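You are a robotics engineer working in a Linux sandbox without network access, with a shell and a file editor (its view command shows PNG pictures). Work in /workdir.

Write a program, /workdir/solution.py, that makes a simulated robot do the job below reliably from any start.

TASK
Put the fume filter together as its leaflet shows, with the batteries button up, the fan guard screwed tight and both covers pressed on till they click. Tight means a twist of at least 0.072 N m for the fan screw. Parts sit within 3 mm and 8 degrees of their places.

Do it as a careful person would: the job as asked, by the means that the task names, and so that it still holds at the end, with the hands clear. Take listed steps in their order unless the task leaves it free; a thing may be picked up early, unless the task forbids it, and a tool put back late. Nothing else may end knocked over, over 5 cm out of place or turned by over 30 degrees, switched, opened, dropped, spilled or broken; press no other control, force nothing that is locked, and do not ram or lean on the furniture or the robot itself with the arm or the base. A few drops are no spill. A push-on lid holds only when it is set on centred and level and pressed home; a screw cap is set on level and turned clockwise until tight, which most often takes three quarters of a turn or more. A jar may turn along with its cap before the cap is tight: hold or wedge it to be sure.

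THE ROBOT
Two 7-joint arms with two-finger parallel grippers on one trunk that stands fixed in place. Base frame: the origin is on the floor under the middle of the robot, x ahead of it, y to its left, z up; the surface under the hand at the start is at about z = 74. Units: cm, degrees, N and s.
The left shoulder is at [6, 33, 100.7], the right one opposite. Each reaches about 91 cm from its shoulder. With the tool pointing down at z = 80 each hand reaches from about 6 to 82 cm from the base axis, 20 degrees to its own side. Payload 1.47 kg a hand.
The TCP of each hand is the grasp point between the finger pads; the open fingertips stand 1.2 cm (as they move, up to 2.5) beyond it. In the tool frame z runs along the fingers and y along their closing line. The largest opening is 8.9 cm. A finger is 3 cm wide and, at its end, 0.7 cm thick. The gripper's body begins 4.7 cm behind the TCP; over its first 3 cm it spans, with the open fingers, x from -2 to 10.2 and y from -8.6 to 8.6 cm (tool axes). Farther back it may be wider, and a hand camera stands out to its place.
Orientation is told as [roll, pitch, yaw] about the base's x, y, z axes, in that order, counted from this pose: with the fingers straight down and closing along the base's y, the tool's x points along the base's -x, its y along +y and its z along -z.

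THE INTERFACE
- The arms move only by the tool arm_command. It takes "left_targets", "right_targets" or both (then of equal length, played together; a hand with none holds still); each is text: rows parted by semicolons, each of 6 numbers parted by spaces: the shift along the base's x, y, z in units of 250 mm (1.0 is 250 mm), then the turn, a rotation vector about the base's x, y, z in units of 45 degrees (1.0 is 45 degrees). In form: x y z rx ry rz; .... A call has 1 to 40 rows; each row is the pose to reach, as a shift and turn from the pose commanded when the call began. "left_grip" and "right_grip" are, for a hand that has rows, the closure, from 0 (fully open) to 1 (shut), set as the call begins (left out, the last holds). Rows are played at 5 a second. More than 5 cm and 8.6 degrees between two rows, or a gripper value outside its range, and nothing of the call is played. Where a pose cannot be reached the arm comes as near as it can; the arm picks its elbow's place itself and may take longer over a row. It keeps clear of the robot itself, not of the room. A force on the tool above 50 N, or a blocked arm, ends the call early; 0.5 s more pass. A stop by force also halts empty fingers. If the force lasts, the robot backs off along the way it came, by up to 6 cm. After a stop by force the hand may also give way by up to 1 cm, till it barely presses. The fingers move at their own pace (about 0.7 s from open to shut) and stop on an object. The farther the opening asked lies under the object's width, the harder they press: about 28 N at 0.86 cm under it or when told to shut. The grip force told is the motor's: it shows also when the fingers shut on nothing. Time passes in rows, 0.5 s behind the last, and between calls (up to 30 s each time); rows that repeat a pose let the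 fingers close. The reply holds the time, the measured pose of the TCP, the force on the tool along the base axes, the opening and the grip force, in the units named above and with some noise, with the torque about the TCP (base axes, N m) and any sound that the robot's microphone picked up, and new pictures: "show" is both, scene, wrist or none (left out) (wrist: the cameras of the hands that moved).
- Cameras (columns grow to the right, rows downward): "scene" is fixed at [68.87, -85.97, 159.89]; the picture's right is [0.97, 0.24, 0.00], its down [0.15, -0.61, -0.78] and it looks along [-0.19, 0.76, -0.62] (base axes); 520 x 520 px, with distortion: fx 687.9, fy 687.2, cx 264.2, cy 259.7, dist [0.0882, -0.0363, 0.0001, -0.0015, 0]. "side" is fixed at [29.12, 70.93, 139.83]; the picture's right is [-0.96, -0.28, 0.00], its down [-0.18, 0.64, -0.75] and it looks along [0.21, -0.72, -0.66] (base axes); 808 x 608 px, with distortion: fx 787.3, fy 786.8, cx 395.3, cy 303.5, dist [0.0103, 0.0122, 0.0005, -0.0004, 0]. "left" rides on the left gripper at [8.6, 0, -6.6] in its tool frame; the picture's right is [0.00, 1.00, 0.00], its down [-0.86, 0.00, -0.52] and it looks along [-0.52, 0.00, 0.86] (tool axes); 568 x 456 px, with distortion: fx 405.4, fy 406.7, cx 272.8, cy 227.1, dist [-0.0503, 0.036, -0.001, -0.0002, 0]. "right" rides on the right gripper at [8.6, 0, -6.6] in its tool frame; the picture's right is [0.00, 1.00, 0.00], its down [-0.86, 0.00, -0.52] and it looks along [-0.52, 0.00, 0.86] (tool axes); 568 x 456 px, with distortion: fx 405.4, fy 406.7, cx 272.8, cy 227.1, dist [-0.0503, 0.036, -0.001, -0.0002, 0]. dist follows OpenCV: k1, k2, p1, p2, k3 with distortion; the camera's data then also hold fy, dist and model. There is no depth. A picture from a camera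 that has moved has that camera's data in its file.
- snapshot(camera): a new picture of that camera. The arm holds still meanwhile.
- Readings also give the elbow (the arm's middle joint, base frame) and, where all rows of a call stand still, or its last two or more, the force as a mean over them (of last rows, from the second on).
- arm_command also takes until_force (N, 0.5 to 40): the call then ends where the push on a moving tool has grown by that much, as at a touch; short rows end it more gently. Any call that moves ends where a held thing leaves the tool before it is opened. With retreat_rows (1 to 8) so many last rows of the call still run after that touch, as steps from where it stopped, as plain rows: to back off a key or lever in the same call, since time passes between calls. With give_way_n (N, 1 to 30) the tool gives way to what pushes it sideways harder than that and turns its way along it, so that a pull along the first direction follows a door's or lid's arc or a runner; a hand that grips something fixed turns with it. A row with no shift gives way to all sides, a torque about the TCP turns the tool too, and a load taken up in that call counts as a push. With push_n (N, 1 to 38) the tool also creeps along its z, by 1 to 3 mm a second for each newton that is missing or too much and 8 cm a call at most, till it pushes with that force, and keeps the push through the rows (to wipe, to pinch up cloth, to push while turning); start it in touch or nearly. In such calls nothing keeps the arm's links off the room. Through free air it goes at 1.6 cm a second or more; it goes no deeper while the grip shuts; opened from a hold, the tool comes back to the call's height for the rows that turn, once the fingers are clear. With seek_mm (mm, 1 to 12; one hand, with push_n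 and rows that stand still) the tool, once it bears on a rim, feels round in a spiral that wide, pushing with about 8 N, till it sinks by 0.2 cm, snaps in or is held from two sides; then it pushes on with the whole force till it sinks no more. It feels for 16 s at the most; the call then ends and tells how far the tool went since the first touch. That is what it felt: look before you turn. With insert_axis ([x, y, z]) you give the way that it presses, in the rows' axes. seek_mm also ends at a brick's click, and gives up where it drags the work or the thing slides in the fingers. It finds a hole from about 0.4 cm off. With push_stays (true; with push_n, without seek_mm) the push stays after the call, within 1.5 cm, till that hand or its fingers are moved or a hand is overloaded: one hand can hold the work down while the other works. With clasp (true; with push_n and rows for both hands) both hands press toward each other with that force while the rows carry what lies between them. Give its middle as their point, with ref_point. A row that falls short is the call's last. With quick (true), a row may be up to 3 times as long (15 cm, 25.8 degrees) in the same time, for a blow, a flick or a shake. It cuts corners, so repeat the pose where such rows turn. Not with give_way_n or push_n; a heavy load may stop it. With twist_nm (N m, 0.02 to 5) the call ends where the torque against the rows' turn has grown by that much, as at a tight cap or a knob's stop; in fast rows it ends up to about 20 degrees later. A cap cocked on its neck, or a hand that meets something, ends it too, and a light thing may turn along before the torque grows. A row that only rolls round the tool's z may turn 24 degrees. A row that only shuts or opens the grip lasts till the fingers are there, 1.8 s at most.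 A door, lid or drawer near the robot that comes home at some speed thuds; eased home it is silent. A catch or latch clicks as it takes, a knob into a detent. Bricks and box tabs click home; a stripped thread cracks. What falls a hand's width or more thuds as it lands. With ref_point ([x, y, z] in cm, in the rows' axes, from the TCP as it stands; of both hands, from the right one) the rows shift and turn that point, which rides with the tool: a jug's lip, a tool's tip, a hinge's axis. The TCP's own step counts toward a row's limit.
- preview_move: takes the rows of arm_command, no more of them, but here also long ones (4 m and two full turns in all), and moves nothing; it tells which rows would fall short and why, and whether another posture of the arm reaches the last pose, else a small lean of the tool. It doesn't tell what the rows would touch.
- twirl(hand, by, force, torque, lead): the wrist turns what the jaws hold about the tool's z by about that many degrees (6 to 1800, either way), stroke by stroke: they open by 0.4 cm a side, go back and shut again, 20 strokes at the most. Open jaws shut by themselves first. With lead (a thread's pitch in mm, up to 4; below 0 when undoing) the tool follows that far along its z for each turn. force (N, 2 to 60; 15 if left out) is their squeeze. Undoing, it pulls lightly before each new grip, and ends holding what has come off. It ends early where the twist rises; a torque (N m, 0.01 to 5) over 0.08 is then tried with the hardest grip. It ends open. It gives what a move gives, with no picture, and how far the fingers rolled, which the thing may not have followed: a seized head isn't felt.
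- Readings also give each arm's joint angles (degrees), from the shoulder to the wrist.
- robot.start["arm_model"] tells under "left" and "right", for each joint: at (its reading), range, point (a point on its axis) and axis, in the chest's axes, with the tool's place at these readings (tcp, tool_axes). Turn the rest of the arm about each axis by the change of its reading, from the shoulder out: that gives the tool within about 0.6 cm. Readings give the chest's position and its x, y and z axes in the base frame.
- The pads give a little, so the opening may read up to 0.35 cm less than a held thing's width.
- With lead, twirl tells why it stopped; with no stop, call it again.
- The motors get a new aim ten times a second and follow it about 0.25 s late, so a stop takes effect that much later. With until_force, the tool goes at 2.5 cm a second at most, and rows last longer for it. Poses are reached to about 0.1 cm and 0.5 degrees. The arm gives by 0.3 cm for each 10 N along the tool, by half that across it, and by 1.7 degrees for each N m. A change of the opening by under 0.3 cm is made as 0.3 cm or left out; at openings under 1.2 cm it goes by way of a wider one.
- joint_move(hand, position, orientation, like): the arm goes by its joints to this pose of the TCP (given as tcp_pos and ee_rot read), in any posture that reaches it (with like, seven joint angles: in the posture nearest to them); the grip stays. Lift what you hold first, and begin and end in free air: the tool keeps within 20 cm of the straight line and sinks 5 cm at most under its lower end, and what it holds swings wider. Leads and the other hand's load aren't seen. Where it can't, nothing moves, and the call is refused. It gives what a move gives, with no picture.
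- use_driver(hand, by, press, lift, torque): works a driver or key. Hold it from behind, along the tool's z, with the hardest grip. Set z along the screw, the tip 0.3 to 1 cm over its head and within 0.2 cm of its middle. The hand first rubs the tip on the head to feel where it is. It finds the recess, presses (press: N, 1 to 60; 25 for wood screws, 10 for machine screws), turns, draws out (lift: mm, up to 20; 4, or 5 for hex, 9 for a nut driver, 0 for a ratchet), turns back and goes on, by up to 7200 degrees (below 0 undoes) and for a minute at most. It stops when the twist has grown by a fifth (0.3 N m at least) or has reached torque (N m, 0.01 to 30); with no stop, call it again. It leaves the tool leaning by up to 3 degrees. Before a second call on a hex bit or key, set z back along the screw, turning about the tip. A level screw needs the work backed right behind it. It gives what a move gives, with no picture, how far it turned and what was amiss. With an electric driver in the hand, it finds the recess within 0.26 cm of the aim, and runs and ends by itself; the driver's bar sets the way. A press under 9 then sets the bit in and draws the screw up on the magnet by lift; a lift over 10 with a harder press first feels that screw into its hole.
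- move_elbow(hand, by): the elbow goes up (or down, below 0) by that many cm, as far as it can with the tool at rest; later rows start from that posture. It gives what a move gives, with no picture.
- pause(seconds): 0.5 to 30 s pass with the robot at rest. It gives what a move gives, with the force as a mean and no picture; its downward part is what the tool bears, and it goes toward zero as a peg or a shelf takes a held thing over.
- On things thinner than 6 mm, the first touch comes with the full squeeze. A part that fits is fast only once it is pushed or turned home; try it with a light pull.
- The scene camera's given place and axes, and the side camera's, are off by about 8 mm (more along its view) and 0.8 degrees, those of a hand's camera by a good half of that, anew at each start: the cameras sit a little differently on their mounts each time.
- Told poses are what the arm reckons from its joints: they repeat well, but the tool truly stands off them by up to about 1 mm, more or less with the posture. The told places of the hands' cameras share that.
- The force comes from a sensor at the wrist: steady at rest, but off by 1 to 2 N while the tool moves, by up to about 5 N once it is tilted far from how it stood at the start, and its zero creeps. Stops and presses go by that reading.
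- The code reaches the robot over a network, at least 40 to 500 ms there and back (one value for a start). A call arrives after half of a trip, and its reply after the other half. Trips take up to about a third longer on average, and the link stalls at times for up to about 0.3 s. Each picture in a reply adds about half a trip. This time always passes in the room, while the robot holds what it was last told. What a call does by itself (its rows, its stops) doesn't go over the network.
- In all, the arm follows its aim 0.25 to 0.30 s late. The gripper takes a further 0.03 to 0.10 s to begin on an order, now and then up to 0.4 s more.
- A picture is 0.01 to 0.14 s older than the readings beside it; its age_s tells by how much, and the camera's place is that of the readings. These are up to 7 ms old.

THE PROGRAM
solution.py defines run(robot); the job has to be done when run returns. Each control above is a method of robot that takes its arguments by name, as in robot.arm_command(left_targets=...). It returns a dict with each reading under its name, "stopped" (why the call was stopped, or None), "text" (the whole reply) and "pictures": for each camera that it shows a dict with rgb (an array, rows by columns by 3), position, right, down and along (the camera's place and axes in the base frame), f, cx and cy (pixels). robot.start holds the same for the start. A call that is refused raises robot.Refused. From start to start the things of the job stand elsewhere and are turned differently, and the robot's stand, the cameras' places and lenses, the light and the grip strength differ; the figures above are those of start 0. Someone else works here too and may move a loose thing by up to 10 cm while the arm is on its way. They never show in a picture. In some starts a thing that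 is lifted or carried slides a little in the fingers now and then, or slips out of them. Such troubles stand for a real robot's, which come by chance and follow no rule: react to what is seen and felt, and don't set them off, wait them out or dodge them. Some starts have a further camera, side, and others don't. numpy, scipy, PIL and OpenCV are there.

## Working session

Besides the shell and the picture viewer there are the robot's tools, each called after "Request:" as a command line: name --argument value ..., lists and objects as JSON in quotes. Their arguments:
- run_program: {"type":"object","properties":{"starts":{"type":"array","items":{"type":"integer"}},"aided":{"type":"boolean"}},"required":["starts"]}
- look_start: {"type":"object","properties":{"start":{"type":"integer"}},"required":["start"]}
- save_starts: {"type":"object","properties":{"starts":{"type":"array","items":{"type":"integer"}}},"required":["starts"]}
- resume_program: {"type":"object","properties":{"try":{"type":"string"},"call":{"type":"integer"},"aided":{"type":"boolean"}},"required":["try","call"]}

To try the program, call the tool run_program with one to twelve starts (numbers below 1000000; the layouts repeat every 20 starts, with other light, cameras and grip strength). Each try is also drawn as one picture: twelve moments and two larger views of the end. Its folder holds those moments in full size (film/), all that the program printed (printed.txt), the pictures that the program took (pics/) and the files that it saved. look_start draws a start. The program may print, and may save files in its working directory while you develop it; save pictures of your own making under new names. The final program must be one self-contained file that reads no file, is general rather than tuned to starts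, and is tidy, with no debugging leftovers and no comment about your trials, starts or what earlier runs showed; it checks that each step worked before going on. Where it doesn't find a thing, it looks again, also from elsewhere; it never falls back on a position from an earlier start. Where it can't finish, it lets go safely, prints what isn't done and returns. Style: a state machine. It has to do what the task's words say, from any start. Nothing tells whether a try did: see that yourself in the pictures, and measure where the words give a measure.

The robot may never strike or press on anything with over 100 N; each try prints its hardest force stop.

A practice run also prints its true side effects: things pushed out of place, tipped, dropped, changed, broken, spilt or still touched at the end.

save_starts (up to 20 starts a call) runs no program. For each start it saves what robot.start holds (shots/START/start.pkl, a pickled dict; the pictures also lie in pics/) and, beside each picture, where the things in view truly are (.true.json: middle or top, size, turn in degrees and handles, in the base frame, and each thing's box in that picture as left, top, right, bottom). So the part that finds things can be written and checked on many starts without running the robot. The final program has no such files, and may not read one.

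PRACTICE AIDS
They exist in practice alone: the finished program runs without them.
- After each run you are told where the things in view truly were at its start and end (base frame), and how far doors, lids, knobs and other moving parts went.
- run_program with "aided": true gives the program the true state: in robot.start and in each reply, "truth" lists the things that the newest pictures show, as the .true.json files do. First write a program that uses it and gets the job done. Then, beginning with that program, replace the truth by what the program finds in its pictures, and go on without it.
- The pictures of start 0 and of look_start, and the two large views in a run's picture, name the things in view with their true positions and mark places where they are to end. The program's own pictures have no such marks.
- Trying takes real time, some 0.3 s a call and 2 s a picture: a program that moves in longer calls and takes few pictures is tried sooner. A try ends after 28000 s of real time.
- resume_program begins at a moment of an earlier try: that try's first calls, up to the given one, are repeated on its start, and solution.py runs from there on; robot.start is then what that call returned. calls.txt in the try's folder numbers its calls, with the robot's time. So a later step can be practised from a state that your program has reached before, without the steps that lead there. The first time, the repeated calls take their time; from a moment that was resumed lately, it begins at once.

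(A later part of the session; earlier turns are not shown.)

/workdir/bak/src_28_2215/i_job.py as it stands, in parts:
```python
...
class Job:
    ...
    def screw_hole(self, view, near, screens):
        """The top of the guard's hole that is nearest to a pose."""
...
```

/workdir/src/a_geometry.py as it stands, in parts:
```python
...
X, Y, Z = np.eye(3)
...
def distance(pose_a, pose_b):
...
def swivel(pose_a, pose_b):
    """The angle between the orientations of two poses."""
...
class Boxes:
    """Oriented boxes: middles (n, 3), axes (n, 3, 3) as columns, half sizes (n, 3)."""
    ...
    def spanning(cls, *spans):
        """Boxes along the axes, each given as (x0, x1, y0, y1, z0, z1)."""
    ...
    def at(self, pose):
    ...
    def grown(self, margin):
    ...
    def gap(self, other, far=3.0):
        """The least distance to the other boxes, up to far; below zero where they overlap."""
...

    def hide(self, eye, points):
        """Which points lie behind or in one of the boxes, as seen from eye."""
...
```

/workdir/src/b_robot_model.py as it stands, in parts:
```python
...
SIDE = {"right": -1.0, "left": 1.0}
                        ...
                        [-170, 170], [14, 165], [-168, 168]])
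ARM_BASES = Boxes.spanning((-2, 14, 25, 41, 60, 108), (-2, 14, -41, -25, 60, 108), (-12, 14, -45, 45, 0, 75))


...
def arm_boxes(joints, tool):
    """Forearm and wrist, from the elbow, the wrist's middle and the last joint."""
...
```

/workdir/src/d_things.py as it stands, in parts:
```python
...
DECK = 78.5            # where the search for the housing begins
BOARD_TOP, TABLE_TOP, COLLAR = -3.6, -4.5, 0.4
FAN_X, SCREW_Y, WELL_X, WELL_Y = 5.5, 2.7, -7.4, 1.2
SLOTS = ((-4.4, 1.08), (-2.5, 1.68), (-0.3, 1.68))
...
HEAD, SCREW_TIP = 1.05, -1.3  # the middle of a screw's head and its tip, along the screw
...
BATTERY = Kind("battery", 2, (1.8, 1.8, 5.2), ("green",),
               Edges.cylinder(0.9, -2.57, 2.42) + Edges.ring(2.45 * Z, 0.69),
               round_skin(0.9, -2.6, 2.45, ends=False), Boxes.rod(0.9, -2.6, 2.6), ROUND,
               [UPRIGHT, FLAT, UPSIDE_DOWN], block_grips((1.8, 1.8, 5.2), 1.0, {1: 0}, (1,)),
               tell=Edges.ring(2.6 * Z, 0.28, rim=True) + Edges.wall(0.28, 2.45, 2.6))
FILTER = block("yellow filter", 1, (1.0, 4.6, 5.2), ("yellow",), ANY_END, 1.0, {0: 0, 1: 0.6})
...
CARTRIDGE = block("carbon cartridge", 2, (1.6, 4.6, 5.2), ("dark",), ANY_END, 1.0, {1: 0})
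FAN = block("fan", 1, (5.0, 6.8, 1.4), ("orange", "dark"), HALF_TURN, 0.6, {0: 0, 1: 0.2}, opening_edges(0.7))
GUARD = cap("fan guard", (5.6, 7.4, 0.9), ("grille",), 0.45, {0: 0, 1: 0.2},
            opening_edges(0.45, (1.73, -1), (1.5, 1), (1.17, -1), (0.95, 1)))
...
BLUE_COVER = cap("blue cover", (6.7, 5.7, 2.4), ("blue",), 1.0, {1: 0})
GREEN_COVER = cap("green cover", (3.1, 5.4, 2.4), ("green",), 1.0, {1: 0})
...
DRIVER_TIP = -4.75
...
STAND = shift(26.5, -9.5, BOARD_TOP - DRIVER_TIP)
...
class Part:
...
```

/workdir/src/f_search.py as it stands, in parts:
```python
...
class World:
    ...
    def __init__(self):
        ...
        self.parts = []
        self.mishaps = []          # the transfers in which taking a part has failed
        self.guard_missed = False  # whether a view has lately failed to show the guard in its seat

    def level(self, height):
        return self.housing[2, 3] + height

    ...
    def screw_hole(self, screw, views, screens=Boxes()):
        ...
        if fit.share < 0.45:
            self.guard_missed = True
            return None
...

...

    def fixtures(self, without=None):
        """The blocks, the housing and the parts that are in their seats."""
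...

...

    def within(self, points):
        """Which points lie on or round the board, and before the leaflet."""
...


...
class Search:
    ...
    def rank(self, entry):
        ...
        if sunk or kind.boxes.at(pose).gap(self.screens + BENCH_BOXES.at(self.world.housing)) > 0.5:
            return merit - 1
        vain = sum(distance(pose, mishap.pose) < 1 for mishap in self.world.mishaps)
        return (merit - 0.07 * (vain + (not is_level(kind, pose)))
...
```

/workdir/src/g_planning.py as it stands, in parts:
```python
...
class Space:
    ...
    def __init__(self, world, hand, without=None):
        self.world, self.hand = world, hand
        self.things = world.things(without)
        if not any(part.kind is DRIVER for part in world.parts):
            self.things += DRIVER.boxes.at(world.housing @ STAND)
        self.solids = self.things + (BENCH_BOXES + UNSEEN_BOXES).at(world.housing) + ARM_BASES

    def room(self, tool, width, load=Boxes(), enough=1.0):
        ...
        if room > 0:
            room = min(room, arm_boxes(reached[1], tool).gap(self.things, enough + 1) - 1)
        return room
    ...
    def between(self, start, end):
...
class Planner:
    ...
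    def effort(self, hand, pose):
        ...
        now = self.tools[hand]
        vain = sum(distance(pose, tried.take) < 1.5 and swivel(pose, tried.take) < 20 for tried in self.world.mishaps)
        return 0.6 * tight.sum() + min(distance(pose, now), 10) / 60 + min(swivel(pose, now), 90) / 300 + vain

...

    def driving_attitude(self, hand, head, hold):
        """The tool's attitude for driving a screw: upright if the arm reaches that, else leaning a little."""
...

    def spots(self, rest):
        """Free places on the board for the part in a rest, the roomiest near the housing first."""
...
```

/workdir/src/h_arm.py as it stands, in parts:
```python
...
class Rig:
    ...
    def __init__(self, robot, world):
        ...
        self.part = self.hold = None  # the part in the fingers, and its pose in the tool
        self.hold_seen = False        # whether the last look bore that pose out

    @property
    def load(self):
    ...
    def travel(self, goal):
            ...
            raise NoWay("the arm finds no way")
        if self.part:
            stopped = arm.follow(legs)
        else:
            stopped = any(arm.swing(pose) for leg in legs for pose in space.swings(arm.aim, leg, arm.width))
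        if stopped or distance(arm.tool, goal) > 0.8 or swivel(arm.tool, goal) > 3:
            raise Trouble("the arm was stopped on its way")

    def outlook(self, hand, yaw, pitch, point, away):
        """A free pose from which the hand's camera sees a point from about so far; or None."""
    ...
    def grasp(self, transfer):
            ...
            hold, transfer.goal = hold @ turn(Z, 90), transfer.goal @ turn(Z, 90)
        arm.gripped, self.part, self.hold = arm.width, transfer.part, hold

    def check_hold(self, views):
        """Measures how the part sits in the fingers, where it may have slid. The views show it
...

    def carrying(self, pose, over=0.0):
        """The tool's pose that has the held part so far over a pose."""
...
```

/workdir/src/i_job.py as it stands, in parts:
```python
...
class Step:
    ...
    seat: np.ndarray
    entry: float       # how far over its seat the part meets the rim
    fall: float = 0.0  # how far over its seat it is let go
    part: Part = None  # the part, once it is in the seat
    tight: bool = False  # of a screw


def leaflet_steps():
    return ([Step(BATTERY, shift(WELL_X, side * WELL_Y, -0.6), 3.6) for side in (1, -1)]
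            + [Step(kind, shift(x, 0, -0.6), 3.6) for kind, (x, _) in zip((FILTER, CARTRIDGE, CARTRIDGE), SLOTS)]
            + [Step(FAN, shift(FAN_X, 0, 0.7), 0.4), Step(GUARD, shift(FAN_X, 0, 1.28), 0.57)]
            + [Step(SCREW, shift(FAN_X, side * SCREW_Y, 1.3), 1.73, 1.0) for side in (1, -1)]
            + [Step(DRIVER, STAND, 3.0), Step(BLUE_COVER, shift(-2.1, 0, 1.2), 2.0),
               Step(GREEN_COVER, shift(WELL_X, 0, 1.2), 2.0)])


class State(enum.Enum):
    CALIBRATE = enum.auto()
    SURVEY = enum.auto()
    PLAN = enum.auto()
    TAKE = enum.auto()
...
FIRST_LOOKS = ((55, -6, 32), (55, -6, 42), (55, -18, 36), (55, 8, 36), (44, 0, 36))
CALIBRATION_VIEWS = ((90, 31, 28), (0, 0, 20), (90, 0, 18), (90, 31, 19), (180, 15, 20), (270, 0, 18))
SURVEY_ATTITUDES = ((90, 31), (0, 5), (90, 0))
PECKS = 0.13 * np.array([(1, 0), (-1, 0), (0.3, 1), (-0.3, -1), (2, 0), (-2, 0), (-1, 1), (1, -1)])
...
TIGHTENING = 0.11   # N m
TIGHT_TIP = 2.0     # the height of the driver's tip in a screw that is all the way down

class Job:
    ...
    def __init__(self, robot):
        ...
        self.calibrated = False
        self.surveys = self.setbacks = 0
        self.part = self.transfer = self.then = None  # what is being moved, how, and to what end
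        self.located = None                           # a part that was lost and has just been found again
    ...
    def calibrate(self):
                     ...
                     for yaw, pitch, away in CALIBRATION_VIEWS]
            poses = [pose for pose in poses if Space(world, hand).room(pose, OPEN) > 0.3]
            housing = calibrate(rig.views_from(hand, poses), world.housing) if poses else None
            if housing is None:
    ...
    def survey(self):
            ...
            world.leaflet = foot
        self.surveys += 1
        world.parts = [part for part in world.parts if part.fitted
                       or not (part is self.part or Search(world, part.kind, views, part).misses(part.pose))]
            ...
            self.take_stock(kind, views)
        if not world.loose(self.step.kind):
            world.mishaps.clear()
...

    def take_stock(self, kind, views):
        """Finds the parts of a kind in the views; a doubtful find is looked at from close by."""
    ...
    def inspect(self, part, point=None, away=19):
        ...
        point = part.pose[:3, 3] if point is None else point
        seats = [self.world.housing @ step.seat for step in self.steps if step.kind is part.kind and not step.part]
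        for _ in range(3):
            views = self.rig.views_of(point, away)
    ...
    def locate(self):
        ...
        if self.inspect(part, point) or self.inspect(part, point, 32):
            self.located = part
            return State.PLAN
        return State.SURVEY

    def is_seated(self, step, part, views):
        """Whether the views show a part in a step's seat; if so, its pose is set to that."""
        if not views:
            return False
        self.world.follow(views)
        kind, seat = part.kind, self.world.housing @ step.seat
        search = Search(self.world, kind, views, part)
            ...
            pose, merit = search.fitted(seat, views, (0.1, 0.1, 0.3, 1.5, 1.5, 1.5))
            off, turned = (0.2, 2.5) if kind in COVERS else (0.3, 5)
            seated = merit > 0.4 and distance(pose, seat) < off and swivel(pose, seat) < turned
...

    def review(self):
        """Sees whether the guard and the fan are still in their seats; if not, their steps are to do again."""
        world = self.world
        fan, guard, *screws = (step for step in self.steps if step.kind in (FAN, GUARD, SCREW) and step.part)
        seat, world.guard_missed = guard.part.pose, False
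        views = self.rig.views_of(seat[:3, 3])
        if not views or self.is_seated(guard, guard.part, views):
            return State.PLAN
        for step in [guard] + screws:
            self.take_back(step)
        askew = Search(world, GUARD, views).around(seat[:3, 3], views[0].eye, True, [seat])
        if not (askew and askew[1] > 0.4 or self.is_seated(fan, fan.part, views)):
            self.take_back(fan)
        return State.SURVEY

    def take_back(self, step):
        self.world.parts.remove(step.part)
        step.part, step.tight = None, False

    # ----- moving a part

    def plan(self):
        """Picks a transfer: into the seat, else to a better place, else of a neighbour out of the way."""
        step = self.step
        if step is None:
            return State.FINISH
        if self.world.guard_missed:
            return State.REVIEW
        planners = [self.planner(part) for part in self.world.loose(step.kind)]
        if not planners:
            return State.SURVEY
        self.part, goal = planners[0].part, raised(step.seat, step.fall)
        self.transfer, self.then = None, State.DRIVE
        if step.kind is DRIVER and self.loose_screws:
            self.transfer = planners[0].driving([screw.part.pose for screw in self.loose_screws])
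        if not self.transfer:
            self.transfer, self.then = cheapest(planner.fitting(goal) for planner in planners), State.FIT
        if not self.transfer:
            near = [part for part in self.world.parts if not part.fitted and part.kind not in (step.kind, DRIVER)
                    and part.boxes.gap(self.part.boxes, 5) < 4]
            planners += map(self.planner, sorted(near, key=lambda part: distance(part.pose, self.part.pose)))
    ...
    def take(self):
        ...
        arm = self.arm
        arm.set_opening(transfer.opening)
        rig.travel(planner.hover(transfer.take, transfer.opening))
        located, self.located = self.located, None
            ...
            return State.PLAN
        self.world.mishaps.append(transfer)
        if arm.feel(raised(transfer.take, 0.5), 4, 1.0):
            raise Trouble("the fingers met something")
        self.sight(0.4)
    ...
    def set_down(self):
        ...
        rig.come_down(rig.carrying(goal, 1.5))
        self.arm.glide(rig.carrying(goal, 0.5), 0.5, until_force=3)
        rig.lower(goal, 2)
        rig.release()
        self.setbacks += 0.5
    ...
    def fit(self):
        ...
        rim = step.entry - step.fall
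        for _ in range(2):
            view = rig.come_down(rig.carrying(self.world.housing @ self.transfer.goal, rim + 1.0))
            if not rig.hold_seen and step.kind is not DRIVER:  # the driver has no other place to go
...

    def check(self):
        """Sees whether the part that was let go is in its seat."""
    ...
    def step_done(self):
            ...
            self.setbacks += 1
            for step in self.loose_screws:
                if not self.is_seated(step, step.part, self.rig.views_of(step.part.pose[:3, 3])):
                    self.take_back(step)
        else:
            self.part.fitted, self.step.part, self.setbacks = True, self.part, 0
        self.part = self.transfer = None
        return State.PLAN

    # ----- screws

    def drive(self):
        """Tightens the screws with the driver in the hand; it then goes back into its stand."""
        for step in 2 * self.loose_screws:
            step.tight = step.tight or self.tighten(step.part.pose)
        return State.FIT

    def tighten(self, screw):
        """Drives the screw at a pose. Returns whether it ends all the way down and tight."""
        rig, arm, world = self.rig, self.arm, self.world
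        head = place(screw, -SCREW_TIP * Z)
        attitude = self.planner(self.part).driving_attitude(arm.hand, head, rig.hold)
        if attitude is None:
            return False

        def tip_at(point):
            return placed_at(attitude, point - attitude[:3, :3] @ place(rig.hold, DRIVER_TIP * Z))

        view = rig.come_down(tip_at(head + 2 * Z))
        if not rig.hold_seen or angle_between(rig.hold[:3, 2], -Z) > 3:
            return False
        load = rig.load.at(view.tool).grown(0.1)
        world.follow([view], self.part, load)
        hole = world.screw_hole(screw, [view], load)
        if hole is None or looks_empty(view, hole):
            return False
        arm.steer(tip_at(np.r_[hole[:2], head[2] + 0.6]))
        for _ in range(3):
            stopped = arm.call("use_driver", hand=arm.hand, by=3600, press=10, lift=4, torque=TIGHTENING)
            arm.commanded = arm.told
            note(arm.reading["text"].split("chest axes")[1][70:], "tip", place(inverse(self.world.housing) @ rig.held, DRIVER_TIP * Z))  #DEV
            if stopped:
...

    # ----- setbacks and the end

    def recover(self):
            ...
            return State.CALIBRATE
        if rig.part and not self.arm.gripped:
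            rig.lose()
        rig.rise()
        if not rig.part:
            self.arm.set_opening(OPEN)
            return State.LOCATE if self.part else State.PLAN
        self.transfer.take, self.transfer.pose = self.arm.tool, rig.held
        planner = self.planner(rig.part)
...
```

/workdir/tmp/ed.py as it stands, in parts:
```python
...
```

```bash
cd /workdir/tmp; cat > e1.py <<'EOF'
from ed import *
# geometry
between('a_geometry.py','    def hide(self, eye, points):',None,'''    def crossings(self, starts, ways):
        """For each box and line, at which multiples of its way the line enters and leaves the box."""
        origin, ray = (starts - self.middles[:, None]) @ self.axes, ways @ self.axes
        ray = np.where(np.abs(ray) < 1e-9, 1e-9, ray)
        one, two = (-self.halves[:, None] - origin) / ray, (self.halves[:, None] - origin) / ray
        return np.minimum(one, two).max(2), np.maximum(one, two).min(2)

    def hide(self, eye, points):
        """Which points lie behind or in one of the boxes, as seen from eye."""
        enter, leave = self.crossings(eye, points - eye)
        return ((enter < leave) & (enter < 1) & (leave > 0)).any(0)

    def tops(self, points):
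        """How high the boxes reach on the plumb line through each point."""
        enter, leave = self.crossings(points, Z[None])
        return points[:, 2] + np.where(enter < leave, leave, -np.inf).max(0)

''')
sub('b_robot_model.py','''ARM_BASES = Boxes.spanning((-2, 14, 25, 41, 60, 108), (-2, 14, -41, -25, 60, 108), (-12, 14, -45, 45, 0, 75))
''','''OTHER_SHOULDER = {hand: Boxes.spanning((-2, 14, -25 * side, -41 * side, 60, 108)) for hand, side in SIDE.items()}
TRUNK = sum(OTHER_SHOULDER.values(), Boxes.spanning((-12, 14, -45, 45, 0, 75)))
''')
sub('g_planning.py','''.at(world.housing) + ARM_BASES
''','''.at(world.housing) + TRUNK
        self.bulky = self.things + OTHER_SHOULDER[hand].grown(3)
''')
sub('g_planning.py','arm_boxes(reached[1], tool).gap(self.things, enough + 1)','arm_boxes(reached[1], tool).gap(self.bulky, enough + 1)')
sub('g_planning.py','self.things = world.things(without)','self.things = world.things(without) + world.obstacles')
sub('g_planning.py','''        vain = sum(distance(pose, tried.take) < 1.5 and swivel(pose, tried.take) < 20 for tried in self.world.mishaps)
''','''        vain = sum(0.3 + (distance(pose, tried.take) < 1.5 and swivel(pose, tried.take) < 20)
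                   for tried in self.world.mishaps if tried.hand == hand)
''')
# world
between('f_search.py','        self.mishaps = []','    def level','''        self.obstacles = Boxes()  # places at which something was felt that has not been seen
        self.mishaps = []         # the transfers in which taking a part has failed
        self.in_doubt = False     # whether the fan and its guard may have left their seats

''')
sub('f_search.py','self.guard_missed = True','self.in_doubt = True')
between('f_search.py','    def fixtures(self','    def within','''    def lying_on_housing(self):
        """The loose parts that lie on the housing, the topmost first."""
        over = Boxes.spanning((-9.2, 9.2, -4, 4, 0, 9)).at(self.housing)
        parts = [part for part in self.parts
                 if not part.fitted and part.pose[2, 3] > self.level(0) and part.boxes.gap(over) < 0]
        return sorted(parts, key=lambda part: -part.pose[2, 3])

    def lying(self, without=None):
        """The blocks, the housing and the parts."""
        return sum((part.boxes for part in self.parts if part is not without),
                   (HOUSING_BOXES + BLOCK_BOXES).at(self.housing))

    def things(self, without=None):
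        """All that stands on the bench."""
        return self.lying(without) + LEAFLET_BOXES.at(self.leaflet)

    def screens(self, without=None):
        """What may hide a part's edges."""
        return (self.things(without) + BOARD_BOXES.at(self.housing)).grown(-0.08)

    def floor(self, points, without=None):
        """The height of what lies under each point."""
        tops = (self.lying(without) + BOARD_BOXES.at(self.housing)).tops(np.reshape(points, (-1, 3)))
        return np.maximum(tops, self.level(TABLE_TOP)).reshape(np.shape(points)[:-1])

''')
sub('f_search.py','            return merit - 1\n','            merit -= 1 if kind is SCREW else 0.25\n')
EOF
python3 e1.py; grep -n "fixtures\|ARM_BASES\|guard_missed\|\.floor(" ../src/*.py; cat lib.py rp.py | head -90
```

```text
../src/f_search.py:243:        floors = self.world.floor(points, self.without)
../src/f_search.py:312:        floors = self.world.floor(pose[:3, 3] + 0.3 * compass(4), self.without)
../src/g_planning.py:137:        gap = (tips[:, 2] - (floor or self.world.floor(tips, self.part))).min()
../src/h_arm.py:253:        floor = self.world.floor(self.held[None, :3, 3], self.part)[0]
../src/i_job.py:200:        point = np.r_[part.pose[:2, 3], world.floor(part.pose[None, :3, 3], part) + 1]
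../src/i_job.py:232:        seat, world.guard_missed = guard.part.pose, False
../src/i_job.py:254:        if self.world.guard_missed:
import glob,sys,pickle,json,os
_src=''.join(open(f).read() for f in ['/workdir/src/head.py']+sorted(glob.glob('/workdir/src/[a-z]_*.py')))
_src+=open('/workdir/tmp/dev.py').read()+'\ndef note(*a): VERBOSE[0] and print(*a)\ndef show(*a): pass\nVERBOSE=[False]\n'
open('/workdir/tmp/_all.py','w').write(_src)
from _all import *
from mont import mont
np.set_printoptions(precision=3,suppress=True,linewidth=200)
def tool_of(r,h):
    T=shift(*r[h+'_tcp_pos']); T[:3,:3]=Rotation.from_euler('xyz',r[h+'_ee_rot'],degrees=True).as_matrix()@DOWN[:3,:3]; return T
def bgr(v): return np.ascontiguousarray(v.rgb[...,::-1]).astype(np.uint8)
def load_views(run,mounts=None,width=OPEN):
    mounts=mounts if mounts is not None else {h:Mount() for h in HANDS}
    out=[]
    for f in sorted(glob.glob(f'/workdir/runs/{run}/pics/*.png'),key=lambda f:(int(os.path.basename(f).split('_')[0]),f)):
        n,h=os.path.basename(f)[:-4].split('_')
        if h not in HANDS or int(n)==0: continue
        p=json.load(open(f[:-4]+'.json')); p['rgb']=cv2.imread(f)[...,::-1]
        v=View(p,width,mounts[h]); v.hand=h; v.name=f'{n}{h[0]}'; out.append(v)
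    return out
SHORT={'blue cartridge cover':'blue cover','carbon cartridge':'carbon','fan guard':'guard','fan screw':'screw','filter fan':'fan','fume filter housing':'H','fume filter parts board':'B','green battery':'battery','green battery cover':'green cover','stubby screwdriver':'driver','yellow dust filter':'yellow','fume filter leaflet':'L'}
def truth(start):
    T={}
    for f in glob.glob(f'/workdir/shots/{start%20}/pics/*.true.json'):
        for t in json.load(open(f))['things']:
            if t['name'] in SHORT: T[(t['name'],tuple(t['centre']))]=dict(t,kind=SHORT[t['name']])
    return list(T.values())
def calibrated(run):
    cal=pickle.load(open('/workdir/tmp/cal2.pkl','rb'))
    return load_views(run,{h:Mount(*cal[run,h][:2]) for h in HANDS}),{h:cal[run,h][2] for h in HANDS}
def draw(v,edges,pose,im=None,S=1,col=(0,0,255),screens=Boxes()):
    im=cv2.resize(bgr(v),None,fx=S,fy=S,interpolation=cv2.INTER_CUBIC) if im is None else im
    m=find_marks(v,edges,pose,2,screens)
    for q in (v.project(place(pose,m.points))+.5)*S-.5: cv2.circle(im,tuple((q*16).astype(int)),12,col,-1,16,4)
    return im
def crop(im,c,r):
    return cv2.getRectSubPix(im,(2*r,2*r),(float(c[0]),float(c[1])))
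def gamma(im,g=.7): return (255*(im/255.)**g).astype(np.uint8)
KIND={'driver':DRIVER,'battery':BATTERY,'yellow':FILTER,'carbon':CARTRIDGE,'fan':FAN,'guard':GUARD,'blue cover':BLUE_COVER,'green cover':GREEN_COVER,'screw':SCREW}
def world_of(st,rng=np.random.default_rng(0)):
    T=truth(st); w=World(); H=[t for t in T if t['kind']=='H'][0]['centre']
    w.housing=shift(H[0],H[1],78.5)@turn(Z,-90); w.leaflet=w.housing@shift(0,14.0,TABLE_TOP)@turn(X,62)
    for t in T:
        if t['kind'] in KIND and 'size' in t and t['kind']!='driver':
            k=KIND[t['kind']]; P=shift(*t['centre'])@turn(Z,t['yaw'])
            if k is SCREW: P=shift(*t['centre'][:2],75.25)@turn(Z,rng.uniform(0,360))@turn(Y,83)
            elif k is BATTERY and t['tilt']>5: P=shift(*t['centre'])@turn(Z,0 if t['tilt']<80 else 180)@turn(Y,t['tilt'])
            elif k is CARTRIDGE and t['tilt']>5: P=P@turn(Y,t['tilt'])
            elif t['tilt']>5:
                c=place(inverse(w.housing),t['centre']); out=w.housing[:3,:3]@(X if abs(c[0])-33>c[1]-11 else Y)
                P=shift(*t['centre'])@turn(np.cross(Z,out),t['tilt'])@turn(Z,t['yaw'])
            w.parts.append(Part(k,P))
    return w

def state(path):
    H,active,housing,leaflet,parts,arms,calls=pickle.load(open('/workdir/runs/'+path,'rb'))
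    return H,{h:Mount(c,t) for h,(c,t,_) in arms.items()},parts

def surveyed(st):
    run=os.path.basename(glob.glob(f'/workdir/runs/02[01]_start{st}')[0])
    H,out=pickle.load(open(f'/workdir/runs/{run}/cal.pkl','rb'))
    V=load_views(run,{h:Mount(*out[h][:4]) for h in HANDS})
    w=World(); w.housing=H
    return w,V[7:11]+V[17:21],V[1:7]+V[11:17]
SURVEYED=[s for s in range(20) if s not in (10,11)]
def six(pose): return np.r_[pose[:3, 3], rotation_vector(pose)].round(2)
def closeups(st):
    V,H=calibrated(f'008_start{st}')
    for h in HANDS:
        vs=[v for v in V if v.hand==h]
        deck=place(H[h],[[(x,y,0) for x in range(-8,3) for y in (-3.3,3.3)]])
        vs[0].mount.white=np.median([v.sample(v.project(deck),v.tint)[0] for v in vs[:10] if v.inside(v.project(deck)).all()],(0,1))
        vs[0].mount.base=H['right']@inverse(H[h])
    w=World(); w.housing=H['right']; w.leaflet=w.housing@shift(0,14.5,TABLE_TOP)@turn(X,62)
    return w,V
"""replay helpers: states and views of a run"""
import sys,re; sys.path.insert(0,'/workdir/tmp')
from lib import *
import _all, ov
class Run:
    def __init__(s,name):
        s.name=name; s.P=ov.pics(name); s.lines=open(f'/workdir/runs/{name}/log.txt').read().splitlines()
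        s.width={}; w={'r':OPEN,'l':OPEN}; s.hand={}
        for l in s.lines:
            m=re.match(r'  #(\d+) t=\S+ (\w) .* w=([\d.]+)',l)
            if m: w[m.group(2)]=float(m.group(3))
            m=re.match(r'  #(\d+) look (\w+)',l)
            if m: s.width[int(m.group(1))]=w[m.group(2)[0]]; s.hand[int(m.group(1))]=m.group(2)
        s.states=[]
        with open(f'/workdir/runs/{name}/states.pkl','rb') as f:
            while True:
```

```bash
cd /workdir/tmp; cat > e2.py <<'EOF'
from ed import *
sub('h_arm.py','''        self.hold_seen = False        # whether the last look bore that pose out
''','''        self.hold_seen = False        # whether the last look bore that pose out
        self.slid = False             # whether it has slid by a way that is not known in full
''')
between('h_arm.py','''        if self.part:
            stopped = arm.follow(legs)''','''        if stopped or distance(arm.tool, goal) > 0.8''','''        stopped = arm.follow(legs) if self.part else any(self.sweep(leg, space) for leg in legs)
''')
sub('h_arm.py','''    def outlook(self, hand,''','''    def sweep(self, leg, space):
        """Goes along a leg by the joints; where that is refused, by rows. Returns whether it was stopped."""
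        arm = self.arm
        try:
            return any(arm.swing(pose) for pose in space.swings(arm.aim, leg, arm.width))
        except arm.robot.Refused:
            nearest = np.argmin([distance(pose, arm.aim) + swivel(pose, arm.aim) for pose in leg])
            return arm.glide(leg[nearest]) or arm.follow([leg[nearest:]])

    def outlook(self, hand,''')
sub('h_arm.py','''        arm.gripped, self.part, self.hold = arm.width, transfer.part, hold
''','''        arm.gripped, self.part, self.hold, self.slid = arm.width, transfer.part, hold, False
''')
between('h_arm.py','    def check_hold(self','    def carrying','''    def slid_fit(self, views, guess, pivot, shifts, depth):
        """The best fit of the held part, from guesses that are shifted and spun in the plane of the pads.
        The pivot's y axis stands square to that plane; along its z axis the guess is good to depth."""
        kind = self.part.kind
        spins, lean = ((0,), 0.1) if kind is SCREW else ((0, -5, 5, -10, 10), 0.5)
        tries = [(fit_pose(views, kind.edges, pivot @ shift(*way) @ turn(Y, spin) @ inverse(pivot) @ guess,
                           (0.3, 0.03, depth, 0.2, lean, 0.2), NEAR, pivot=pivot), spin)
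                 for way in shifts for spin in spins]
        return max(tries, key=lambda entry: entry[0].share - 0.1 * distance(entry[0].pose, guess)
                   - 0.015 * abs(entry[1]))[0]

    def check_hold(self, views):
        """Measures how the part sits in the fingers, where it may have slid."""
        view, kind = views[-1], self.part.kind
        guess = view.tool @ self.hold
        if kind is SCREW:  # its lean cannot be told from the views, so that is left as it is
            pivot, spreads = guess, (0.01, 0.01, 0.15, 0.1, 0.1, 0.1)
        else:
            pivot = view.tool @ shift(z=fingertip(self.arm.width) - 0.8)
            spreads = (0.1, 0.03, 0.015, 0.2, 0.3, 6 if kind is DRIVER else 0.2)
        fit = fit_pose(views, kind.edges, guess, spreads, NEAR[1:], pivot=pivot)
        firm = slid = fit  #DEV
        if fit.share < 0.8:
            reach = 6 if kind is DRIVER else 3
            shifts = [(0.3 * k, 0, depth) for k in range(-reach, reach + 1) for depth in (0, -0.2, 0.35)]
            ray = frame(guess[:3, 3] - view.eye, view.tool[:3, 1], guess[:3, 3])
            slid = self.slid_fit(views, guess, ray, shifts, 0.025)
            if slid.share > fit.share + 0.2:
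                fit, self.slid = slid, True
        note("hold", kind.name, six(inverse(pivot) @ fit.pose @ inverse(guess) @ pivot), round(firm.share, 2), round(slid.share, 2), fit.count, "SLID" * self.slid); show(view, kind.edges, fit.pose, "hold")  #DEV
        self.hold_seen = fit.share > 0.3
        if self.hold_seen:
            self.hold = inverse(view.tool) @ fit.pose

    def come_down(self, tool):
        """Brings the held part down to a pose of the tool and checks its hold.
        Returns views that show it before different grounds, all as from that pose."""
        self.travel(raised(tool, 2.5))
        views = [self.arm.look()]
        self.arm.glide(tool, 1.0, until_force=5)
        views.append(self.arm.look())
        views = [view.as_from(views[-1]) for view in views]
        self.check_hold(views)
        return views

    def gauge(self, pose, views):
        """Feels how far the held part has slid along the camera's line of sight, which the views cannot
        tell: sets it down on a rim, beside the pose in which its foot is level with that rim."""
        arm, kind, view = self.arm, self.part.kind, views[-1]
        space, beside = Space(self.world, arm.hand, self.part), 0.6 * unit(arm.tool[:3, 1] * (1, 1, 0))
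        pose = max((shift(*side * beside) @ pose for side in (1, -1)),
                   key=lambda pose: space.room(self.carrying(pose, 1.0), arm.width, self.load))
        if arm.steer(self.carrying(pose, 0.8), 2, until_force=4) or arm.feel(self.carrying(pose, -0.7), 2, 0.06):
            guess, lower = view.tool @ self.hold, self.held[2, 3] - pose[2, 3]
            foot = place(guess, -kind.size[2] / 2 * np.sign(guess[2, 2]) * Z)
            way = (foot - view.eye) * lower / (view.eye[2] - foot[2])
            fit = self.slid_fit(views, shift(*way) @ guess, frame(-Z, view.tool[:3, 1], foot + way), [(0, 0, 0)], 0.003)
            note("gauge", round(lower, 2), six(inverse(view.tool) @ fit.pose @ inverse(guess) @ view.tool), round(fit.share, 2)); show(view, kind.edges, fit.pose, "hold")  #DEV
            self.hold, self.slid = inverse(view.tool) @ fit.pose, False
        arm.glide(raised(arm.aim, pose[2, 3] + 0.9 - self.held[2, 3]), 0.5)

''')
EOF
python3 e2.py
```

```text
(no output)
```

```bash
cd /workdir; grep -h -A1 "use_drive" runs/03[12]_*/log.txt | grep -v "^--" | sed -e 's/ j=\[[^]]*\]//' -e "s/{'by'[^}]*}//" -e 's/f=\[[^]]*\]//' | cut -c1-420 | head -40
```

```text
  #384 t=629.5 r use_drive n=1  p=[59.08, -8.1, 88.84] r=[-0.6, 1.1, 37.9]  w=3.48  {'turned': 744.0}
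 tip [5.66 2.6  2.41]
  #385 t=678.0 r use_drive n=1  p=[59.25, -8.0, 88.25] r=[-0.6, 2.9, -156.7]  w=3.48 has grown {'turned': 803.0}
opped: the twist has grown tip [5.22 3.1  1.83]
  #362 t=724.9 r use_drive n=1  p=[59.03, -12.94, 89.01] r=[-0.6, 0.3, 28.6]  w=3.36  {'turned': 726.0}
 tip [5.5  2.61 2.59]
  #363 t=762.3 r use_drive n=1  p=[59.12, -13.04, 88.43] r=[-0.7, 0.1, 97.3]  w=3.36 has grown {'turned': 749.0}
rned: 749.0
  #373 t=843.0 r use_drive n=1  p=[53.64, -13.0, 88.87] r=[-0.1, 1.9, 48.9]  w=3.36  {'turned': 1036.0}
 tip [ 5.52 -2.73  2.45]
  #374 t=867.2 r use_drive n=1  p=[53.62, -13.02, 88.31] r=[-0.7, 2.8, 152.5]  w=3.36 has grown {'turned': 486.0}
.0]]
  #432 t=775.3 l use_drive n=1  p=[53.74, 2.33, 88.69] r=[-0.7, 2.1, -7.9]  w=3.36  {'turned': 431.0}
 tip [5.21 2.24 2.51]
  #433 t=811.9 l use_drive n=1  p=[53.01, 2.35, 87.58] r=[-0.4, 4.8, 32.0]  w=3.33 s found no recess {'turned': 503.0}
opped: the bit has found no recess tip [5.3  1.25 1.41]
  #443 t=881.7 l use_drive n=1  p=[48.74, 2.99, 88.13] r=[0.1, 11.0, -32.0]  w=3.33 reely and follows no thread {'turned': 473.0}
opped: it turns freely and follows no thread tip [ 4.04 -3.56  2.83]
  #453 t=955.6 l use_drive n=1  p=[54.31, 3.06, 87.61] r=[-0.3, 9.6, -178.9]  w=3.33 s found no recess 
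ped: the bit has found no recess tip [4.53 3.49 2.27]
  #463 t=1007.7 l use_drive n=1  p=[47.94, 3.33, 87.38] r=[0.2, 9.4, -2.8]  w=3.33 s left its recess {'turned': 131.0}
opped: the bit has left its recess tip [ 4.07 -4.38  2.06]
  #389 t=688.3 r use_drive n=1  p=[53.6, -8.33, 88.28] r=[0.2, 0.8, 66.9]  w=3.31 s left its recess {'turned': 969.0}
opped: the bit has left its recess tip [5.85 1.99 1.92]
  #564 t=1169.2 l use_drive n=1  p=[54.07, -2.86, 88.59] r=[0.0, 2.0, -19.3]  w=3.12  {'turned': 291.0}
 tip [5.62 2.84 2.86]
  #565 t=1222.3 l use_drive n=1  p=[54.06, -2.98, 87.97] r=[-0.8, 2.9, 85.9]  w=3.12 has grown {'turned': 1009.0}
topped: the twist has grown tip [5.66 2.84 2.24]
  #575 t=1293.9 l use_drive n=1  p=[48.7, -2.88, 88.66] r=[-0.1, 5.9, 2.2]  w=3.12  {'turned': 919.0}
 tip [ 5.66 -2.83  2.92]
  #576 t=1326.0 l use_drive n=1  p=[48.82, -2.87, 87.96] r=[-0.3, 6.7, -92.1]  w=3.12 has grown {'turned': 550.0}
rned: 550.0
```

```bash
cd /workdir/tmp; cat > e3.py <<'EOF'
from ed import *
sub('h_arm.py','''        if arm.steer(self.carrying(pose, 0.8), 2, until_force=4) or arm.feel(self.carrying(pose, -0.7), 2, 0.06):
''','''        arm.steer(self.carrying(pose, 0.8), 2, until_force=4)
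        if arm.feel(self.carrying(pose, -0.7), 2, 0.06):
''')
between('g_planning.py','    def driving_attitude','    def spots','''    def pointing(self, hand, point, hold):
        """The tool's pose that has the driver's tip at a point: upright if the arm reaches that,
        else leaning a little; None if it does not reach there."""
        inward = np.cross(point - (6, 33 * SIDE[hand], 0), Z)
        for lean in range(9):
            attitude = turn(inward, lean) @ facing(hand, 90)
            pose = placed_at(attitude, point - attitude[:3, :3] @ place(hold, DRIVER_TIP * Z))
            if self.spaces[hand].room_along([pose, raised(pose, 2.5)], DRIVER.size[1]) > 0:
                return pose
        return None

    def driving(self, screws):
        """The best way to take the driver from behind, by a hand that reaches these screws; or None."""
        ways, points = [], [place(screw, (over - SCREW_TIP) * Z) for screw in screws for over in (0.6, 2)]
        for hand, grip in itertools.product(HANDS, (grip for grip in DRIVER.grips if grip.tilt < 1)):
            transfer = self.part.pose[2, 2] > 0.98 and self.taking(hand, self.part.pose, grip, grip.most)
            poses = [self.pointing(hand, point, transfer.hold) for point in points] if transfer else [None]
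            if all(pose is not None for pose in poses):
                lean = max(angle_between(pose[:3, 2], -Z) for pose in poses)
                back = frame(Z, (inverse(self.world.housing) @ transfer.pose)[:3, 1], STAND[:3, 3])
                ways.append(replace(transfer, cost=transfer.cost + lean, goal=back))
        return cheapest(ways)

''')
J='i_job.py'
between(J,'    entry: float       # how far','class State','''    entry: float         # how far over its seat the part meets the rim
    slack: float         # how far over the place of letting go it counts as inside
    fall: float = 0.0    # how far over its seat it is let go
    part: Part = None    # the part, once it is in the seat
    tight: bool = False  # of a screw
    presses: int = 0     # how often the part was pressed on from above


def leaflet_steps():
    blocks = [(BATTERY, WELL_X, side * WELL_Y) for side in (1, -1)]
    blocks += [(kind, x, 0) for kind, (x, _) in zip((FILTER, CARTRIDGE, CARTRIDGE), SLOTS)]
    return ([Step(kind, shift(x, y, -0.6), 3.6, 2.8) for kind, x, y in blocks]
            + [Step(FAN, shift(FAN_X, 0, 0.7), 0.4, 0.17), Step(GUARD, shift(FAN_X, 0, 1.28), 0.57, 0.17)]
            + [Step(SCREW, shift(FAN_X, side * SCREW_Y, 1.3), GUARD_TOP, 0.3, 1.0) for side in (1, -1)]
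            + [Step(DRIVER, STAND, 3.0, 1.0), Step(BLUE_COVER, shift(-2.1, 0, 1.2), 2.0, 0.22),
               Step(GREEN_COVER, shift(WELL_X, 0, 1.2), 1.85, 0.22)])


''')
sub('d_things.py','BOARD_TOP, TABLE_TOP, COLLAR = -3.6, -4.5, 0.4','BOARD_TOP, TABLE_TOP, COLLAR, GUARD_TOP = -3.6, -4.5, 0.4, 1.73')
sub(J,'''CALIBRATION_VIEWS = ((90, 31, 28), (0, 0, 20), (90, 0, 18), (90, 31, 19), (180, 15, 20), (270, 0, 18))
''','''CALIBRATION_VIEWS = ((90, 31, 28), (0, 0, 20), (90, 0, 18), (90, 31, 19), (180, 15, 20), (270, 0, 18),
                     (0, -15, 22), (180, 35, 22), (90, 50, 20), (225, 20, 20))
''')
sub(J,'.room(pose, OPEN) > 0.3]\n','.room(pose, OPEN) > 0.3][:6]\n')
sub(J,'self.surveys = self.setbacks = 0\n','self.surveys = self.setbacks = self.redone = 0\n')
sub(J,'''        self.surveys += 1
''','''        self.surveys, world.obstacles = self.surveys + 1, Boxes()
''')
between(J,'        if not world.loose(self.step.kind):','    def take_stock','''        if world.loose(self.step.kind) or world.lying_on_housing():
            return State.PLAN
        world.mishaps.clear()
        self.part = Part(self.step.kind, world.housing @ self.step.seat)
        if self.is_seated(self.step, self.part, rig.views_of(self.part.pose[:3, 3])):
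            world.parts.append(self.part)
            return State.PRESS if self.part.kind in COVERS else self.step_done()
        self.part = None
        raise Trouble("the part is not found")

''')
sub(J,'''        seats = [self.world.housing @ step.seat for step in self.steps if step.kind is part.kind and not step.part]
''','''        seats = [raised(self.world.housing @ step.seat, over) for step in self.steps
                 if step.kind is part.kind and not step.part for over in np.arange(0, step.entry, 1.4)]
''')
sub(J,'''            self.located = part
            return State.PLAN
        return State.SURVEY
''','''            self.located = part
            return State.PRESS if step.presses < 2 and self.is_stuck(step, part) else State.PLAN
        return State.SURVEY

    def is_stuck(self, step, part):
        """Whether a part stands upright in a step's seat, well past the rim."""
        pose = inverse(self.world.housing @ step.seat) @ part.pose
        return (part.kind is step.kind and part.kind not in (FAN, GUARD, SCREW, DRIVER) and pose[2, 2] > 0.99
                and np.linalg.norm(pose[:2, 3]) < 0.3 and pose[2, 3] < step.entry - 0.8)
''')
sub(J,'off, turned = (0.2, 2.5) if kind in COVERS else (0.3, 5)','off, turned = (0.22, 2.5) if kind in COVERS + (FAN, GUARD) else (0.3, 5)')
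between(J,'    def review(self):','    # ----- moving a part','''    def review(self):
        """Sees whether the guard, or else the bare fan, is still in its seat; if not, it is to fit again."""
        stack = [step for step in self.steps if step.kind in (FAN, GUARD) and step.part][-1:]
        screws = [step for step in self.steps if step.kind is SCREW and step.part]
        views = stack and self.rig.views_of(stack[0].part.pose[:3, 3])
        if not views or any(self.is_seated(step, step.part, views) for step in stack + screws):
            self.world.in_doubt = False
            return State.PLAN
        for step in screws:
            self.take_back(step)
        self.part, stack[0].part = stack[0].part, None
        self.part.fitted, self.world.in_doubt = False, self.part.kind is GUARD
        self.redone += 1
        return State.PLAN if self.inspect(self.part) else State.SURVEY

    def take_back(self, step):
        self.world.parts.remove(step.part)
        step.part, step.tight = None, False
        self.redone += 1

''')
between(J,'    def plan(self):','        if not self.transfer:\n            near','''    def plan(self):
        """Picks a transfer: into the seat, else to a better place, else of a neighbour out of the way.
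        What lies on the housing is taken first."""
        step, lying = self.step, self.world.lying_on_housing()
        if step is None:
            return State.FINISH
        if self.world.in_doubt and not lying:
            return State.REVIEW
        planners = [self.planner(part) for part in lying[:1] or self.world.loose(step.kind)]
        if not planners:
            return State.SURVEY
        self.part, goal = planners[0].part, raised(step.seat, step.fall)
        ready = self.part.kind is step.kind and (step.kind is DRIVER or not (lying[1:] or self.world.in_doubt))
        self.transfer, self.then = None, State.DRIVE
        if ready and step.kind is DRIVER and self.loose_screws:
            self.transfer = planners[0].driving([screw.part.pose for screw in self.loose_screws])
        if ready and not self.transfer:
            self.transfer, self.then = cheapest(planner.fitting(goal) for planner in planners), State.FIT
''')
sub(J,'''not part.fitted and part.kind not in (step.kind, DRIVER)
''','''not part.fitted and part.kind not in (self.part.kind, DRIVER)
''')
sub(J,'''        arm.set_opening(transfer.opening)
        rig.travel(planner.hover''','''        self.world.mishaps.append(transfer)
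        arm.set_opening(transfer.opening)
        rig.travel(planner.hover''')
sub(J,'''        self.world.mishaps.append(transfer)
        if arm.feel(raised(transfer.take, 0.5)''','''        if arm.feel(raised(transfer.take, 0.5)''')
sub(J,'''        self.arm.glide(rig.carrying(goal, 0.5), 0.5, until_force=3)
        rig.lower(goal, 2)
''','''        self.arm.glide(rig.carrying(goal, 0.9), 0.5, until_force=3)
        if rig.lower(goal, 2, beyond=0.9) > 0.8:
            self.world.obstacles += rig.part.kind.boxes.at(goal).grown(1.0)
            raise Trouble("something is in the way")
''')
between(J,'        for _ in range(2):\n            view = rig.come_down','    def check(self)','''        for attempt in range(3):
            views = rig.come_down(rig.carrying(self.world.housing @ self.transfer.goal, rim + 1.0))
            if not rig.hold_seen and step.kind is not DRIVER:  # the driver has no other place to go
                raise Trouble("the part is not seen in the fingers")
            goal = self.aim_point(views[-1])
            if rig.slid or attempt:
                rig.gauge(raised(goal, rim), views)
            if Space(self.world, arm.hand, self.part).room(rig.carrying(goal, step.slack), arm.width) < 0:
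                raise Trouble("the part has slid too far in the fingers")
            arm.steer(rig.carrying(goal, rim + 0.25), until_force=4)
            note("aimed", six(shift(*-goal[:3, 3]) @ rig.held @ inverse(goal) @ shift(*goal[:3, 3])))  #DEV
            arm.sounds = ""
            if self.insert(goal, rim):
                return self.let_go(goal)
            arm.glide(raised(arm.aim, goal[2, 3] + rim + 1.0 - rig.held[2, 3]), 1.0)
        raise Trouble("the part does not go in")

    def insert(self, goal, rim):
        """Lowers the held part into its seat, feeling round where it is caught. Returns whether it is in."""
        rig, arm, kind = self.rig, self.arm, self.part.kind

        def goes_in():
            return (rig.lower(goal, 2, rim, -0.1) if kind is SCREW else rig.lower(goal, 3, rim)) < self.step.slack

        ahead = frame(Z, np.cross(Z, arm.tool[:3, 2]) + 1e-9)[:3, :2]
        for peck in PECKS if kind is SCREW else ():  # dragged over the guard, it would turn in the fingers
            if goes_in():
                return True
            arm.look()  #DEV
            arm.glide(raised(arm.aim, goal[2, 3] + rim + 0.4 - rig.held[2, 3]), 0.5)
            arm.steer(rig.carrying(shift(*ahead @ peck) @ goal, rim + 0.2), 2)
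            note("peck", six(shift(*-goal[:3, 3]) @ rig.held @ inverse(goal) @ shift(*goal[:3, 3])))  #DEV
        if goes_in():
            return True
        arm.look()  #DEV
        sunk = arm.play([arm.aim], push_n=3 if kind is SCREW else 8, seek_mm=5 if kind is DRIVER else 2.5)
        note("sought", six(shift(*-goal[:3, 3]) @ rig.held @ inverse(goal) @ shift(*goal[:3, 3])), arm.reading["text"].split("chest axes")[1][70:])  #DEV
        return sunk and kind in COVERS and rig.held[2, 3] < goal[2, 3] + 0.6 or goes_in()

    def let_go(self, goal):
        """Lets go of the part in its seat: a screw close over its thread, a cover after a push."""
        rig, arm, kind = self.rig, self.arm, self.part.kind
        if kind is SCREW:
            thread = self.world.housing @ self.step.seat
            arm.glide(shift(*(thread - goal)[:2, 3] / 2) @ arm.aim, 0.1, until_force=2)
            rig.lower(raised(goal, -0.75), 1.5, beyond=0.0)
        clicked = kind in COVERS and arm.press((12, 22))
        rig.release()
        return self.step_done() if clicked else State.PRESS if kind in COVERS else State.CHECK

    def press(self):
        """Presses a part that has not gone home yet, with the shut fingers on its middle."""
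        rig, arm, step = self.rig, self.arm, self.step
        top = place(self.world.housing @ step.seat, step.kind.size[2] / 2 * Z)
        pose = placed_at(facing(arm.hand, 90), top + fingertip(0) * Z)
        step.presses += 1
        rig.rise()
        arm.set_opening(0)
        rig.travel(raised(pose, 4))
        arm.sounds = ""
        arm.feel(raised(pose, -0.5), 3)
        home = arm.press((20, 30, 38) if step.kind in COVERS else (8,)) or arm.tool[2, 3] - pose[2, 3] < 0.1
        arm.glide(raised(pose, 6), 2.0)
        arm.set_opening(OPEN)
        if not home:
            raise Trouble("the part does not go home")
        return self.step_done() if step.kind in COVERS else State.CHECK

''')
sub(J,'self.part.fitted, self.step.part, self.setbacks = True, self.part, 0','self.part.fitted, self.step.part, self.setbacks = True, self.part, self.redone')
between(J,'        for step in 2 * self.loose_screws:','    # ----- setbacks and the end','''        for step in self.loose_screws:
            for _ in range(4):
                if step.tight or not self.aim_driver(step.part.pose):
                    break
                step.tight = self.turn_screw()
        return State.FIT

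    def aim_driver(self, screw):
        """Sets the driver's tip over the head of the screw at a pose. Returns whether that could be done."""
        rig, arm, world, planner = self.rig, self.arm, self.world, self.planner(self.part)
        head = place(screw, -SCREW_TIP * Z)
        hover = planner.pointing(arm.hand, head + 2 * Z, rig.hold)
        if hover is None:
            return False
        views = rig.come_down(hover)
        if not rig.hold_seen or angle_between(rig.hold[:3, 2], -Z) > 3:
            return False
        load = rig.load.at(views[-1].tool).grown(0.1)
        world.follow(views[-1:], self.part, load)
        hole = world.screw_hole(screw, views[-1:], load)
        if hole is None or looks_empty(views[-1], hole):
            return False
        beside = planner.pointing(arm.hand, hole + 1.6 * world.housing[:3, 0], rig.hold)
        if rig.slid and beside is not None:
            rig.gauge(beside @ rig.hold, views)
        pose = planner.pointing(arm.hand, np.r_[hole[:2], head[2] + 0.6], rig.hold)
        note("driver hold", six(rig.hold @ turn(X, 180)))  #DEV
        if pose is None or abs(rig.hold[0, 3]) > MOST_OFF_AXIS:
            return False
        arm.steer(pose, until_force=4)
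        return True

    def turn_screw(self):
        """Drives the screw under the driver's tip. Returns whether it ends all the way down and tight."""
        rig, arm = self.rig, self.arm
        start = arm.aim
        stopped = arm.call("use_driver", hand=arm.hand, by=3600, press=10, lift=4, torque=TIGHTENING)
        arm.commanded = arm.told
        note(arm.reading["text"].split("chest axes")[1][70:], "tip", place(inverse(self.world.housing) @ rig.held, DRIVER_TIP * Z))  #DEV
        down = abs(place(rig.held, DRIVER_TIP * Z)[2] - self.world.level(TIGHT_TIP)) < 0.3
        arm.glide(raised(arm.aim, start[2, 3] + 2.5 - arm.aim[2, 3]), 1.0)
        arm.swing(raised(start, 2.5))
        return down and "twist has grown" in (stopped or "")

''')
sub(J,'''TIGHT_TIP = 2.0 ''','''MOST_OFF_AXIS = 0.9  # how far the driver may have slid off the tool's axis
TIGHT_TIP = 2.0 ''')
sub(J,'''        if rig.part and not self.arm.gripped:
            rig.lose()
        rig.rise()
        if not rig.part:
            self.arm.set_opening(OPEN)
            return State.LOCATE if self.part else State.PLAN
''','''        self.world.in_doubt |= self.step is not None and self.step.kind is GUARD
        if rig.part and not self.arm.gripped:
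            rig.lose()
        rig.rise()
        if not rig.part:
            self.arm.set_opening(OPEN)
            if self.setbacks >= self.surveyed_at + 3:
                return State.SURVEY
            return State.LOCATE if self.part else State.PLAN
''')
EOF
python3 e3.py; python3 build.py dev
```

```text
2589 lines
```

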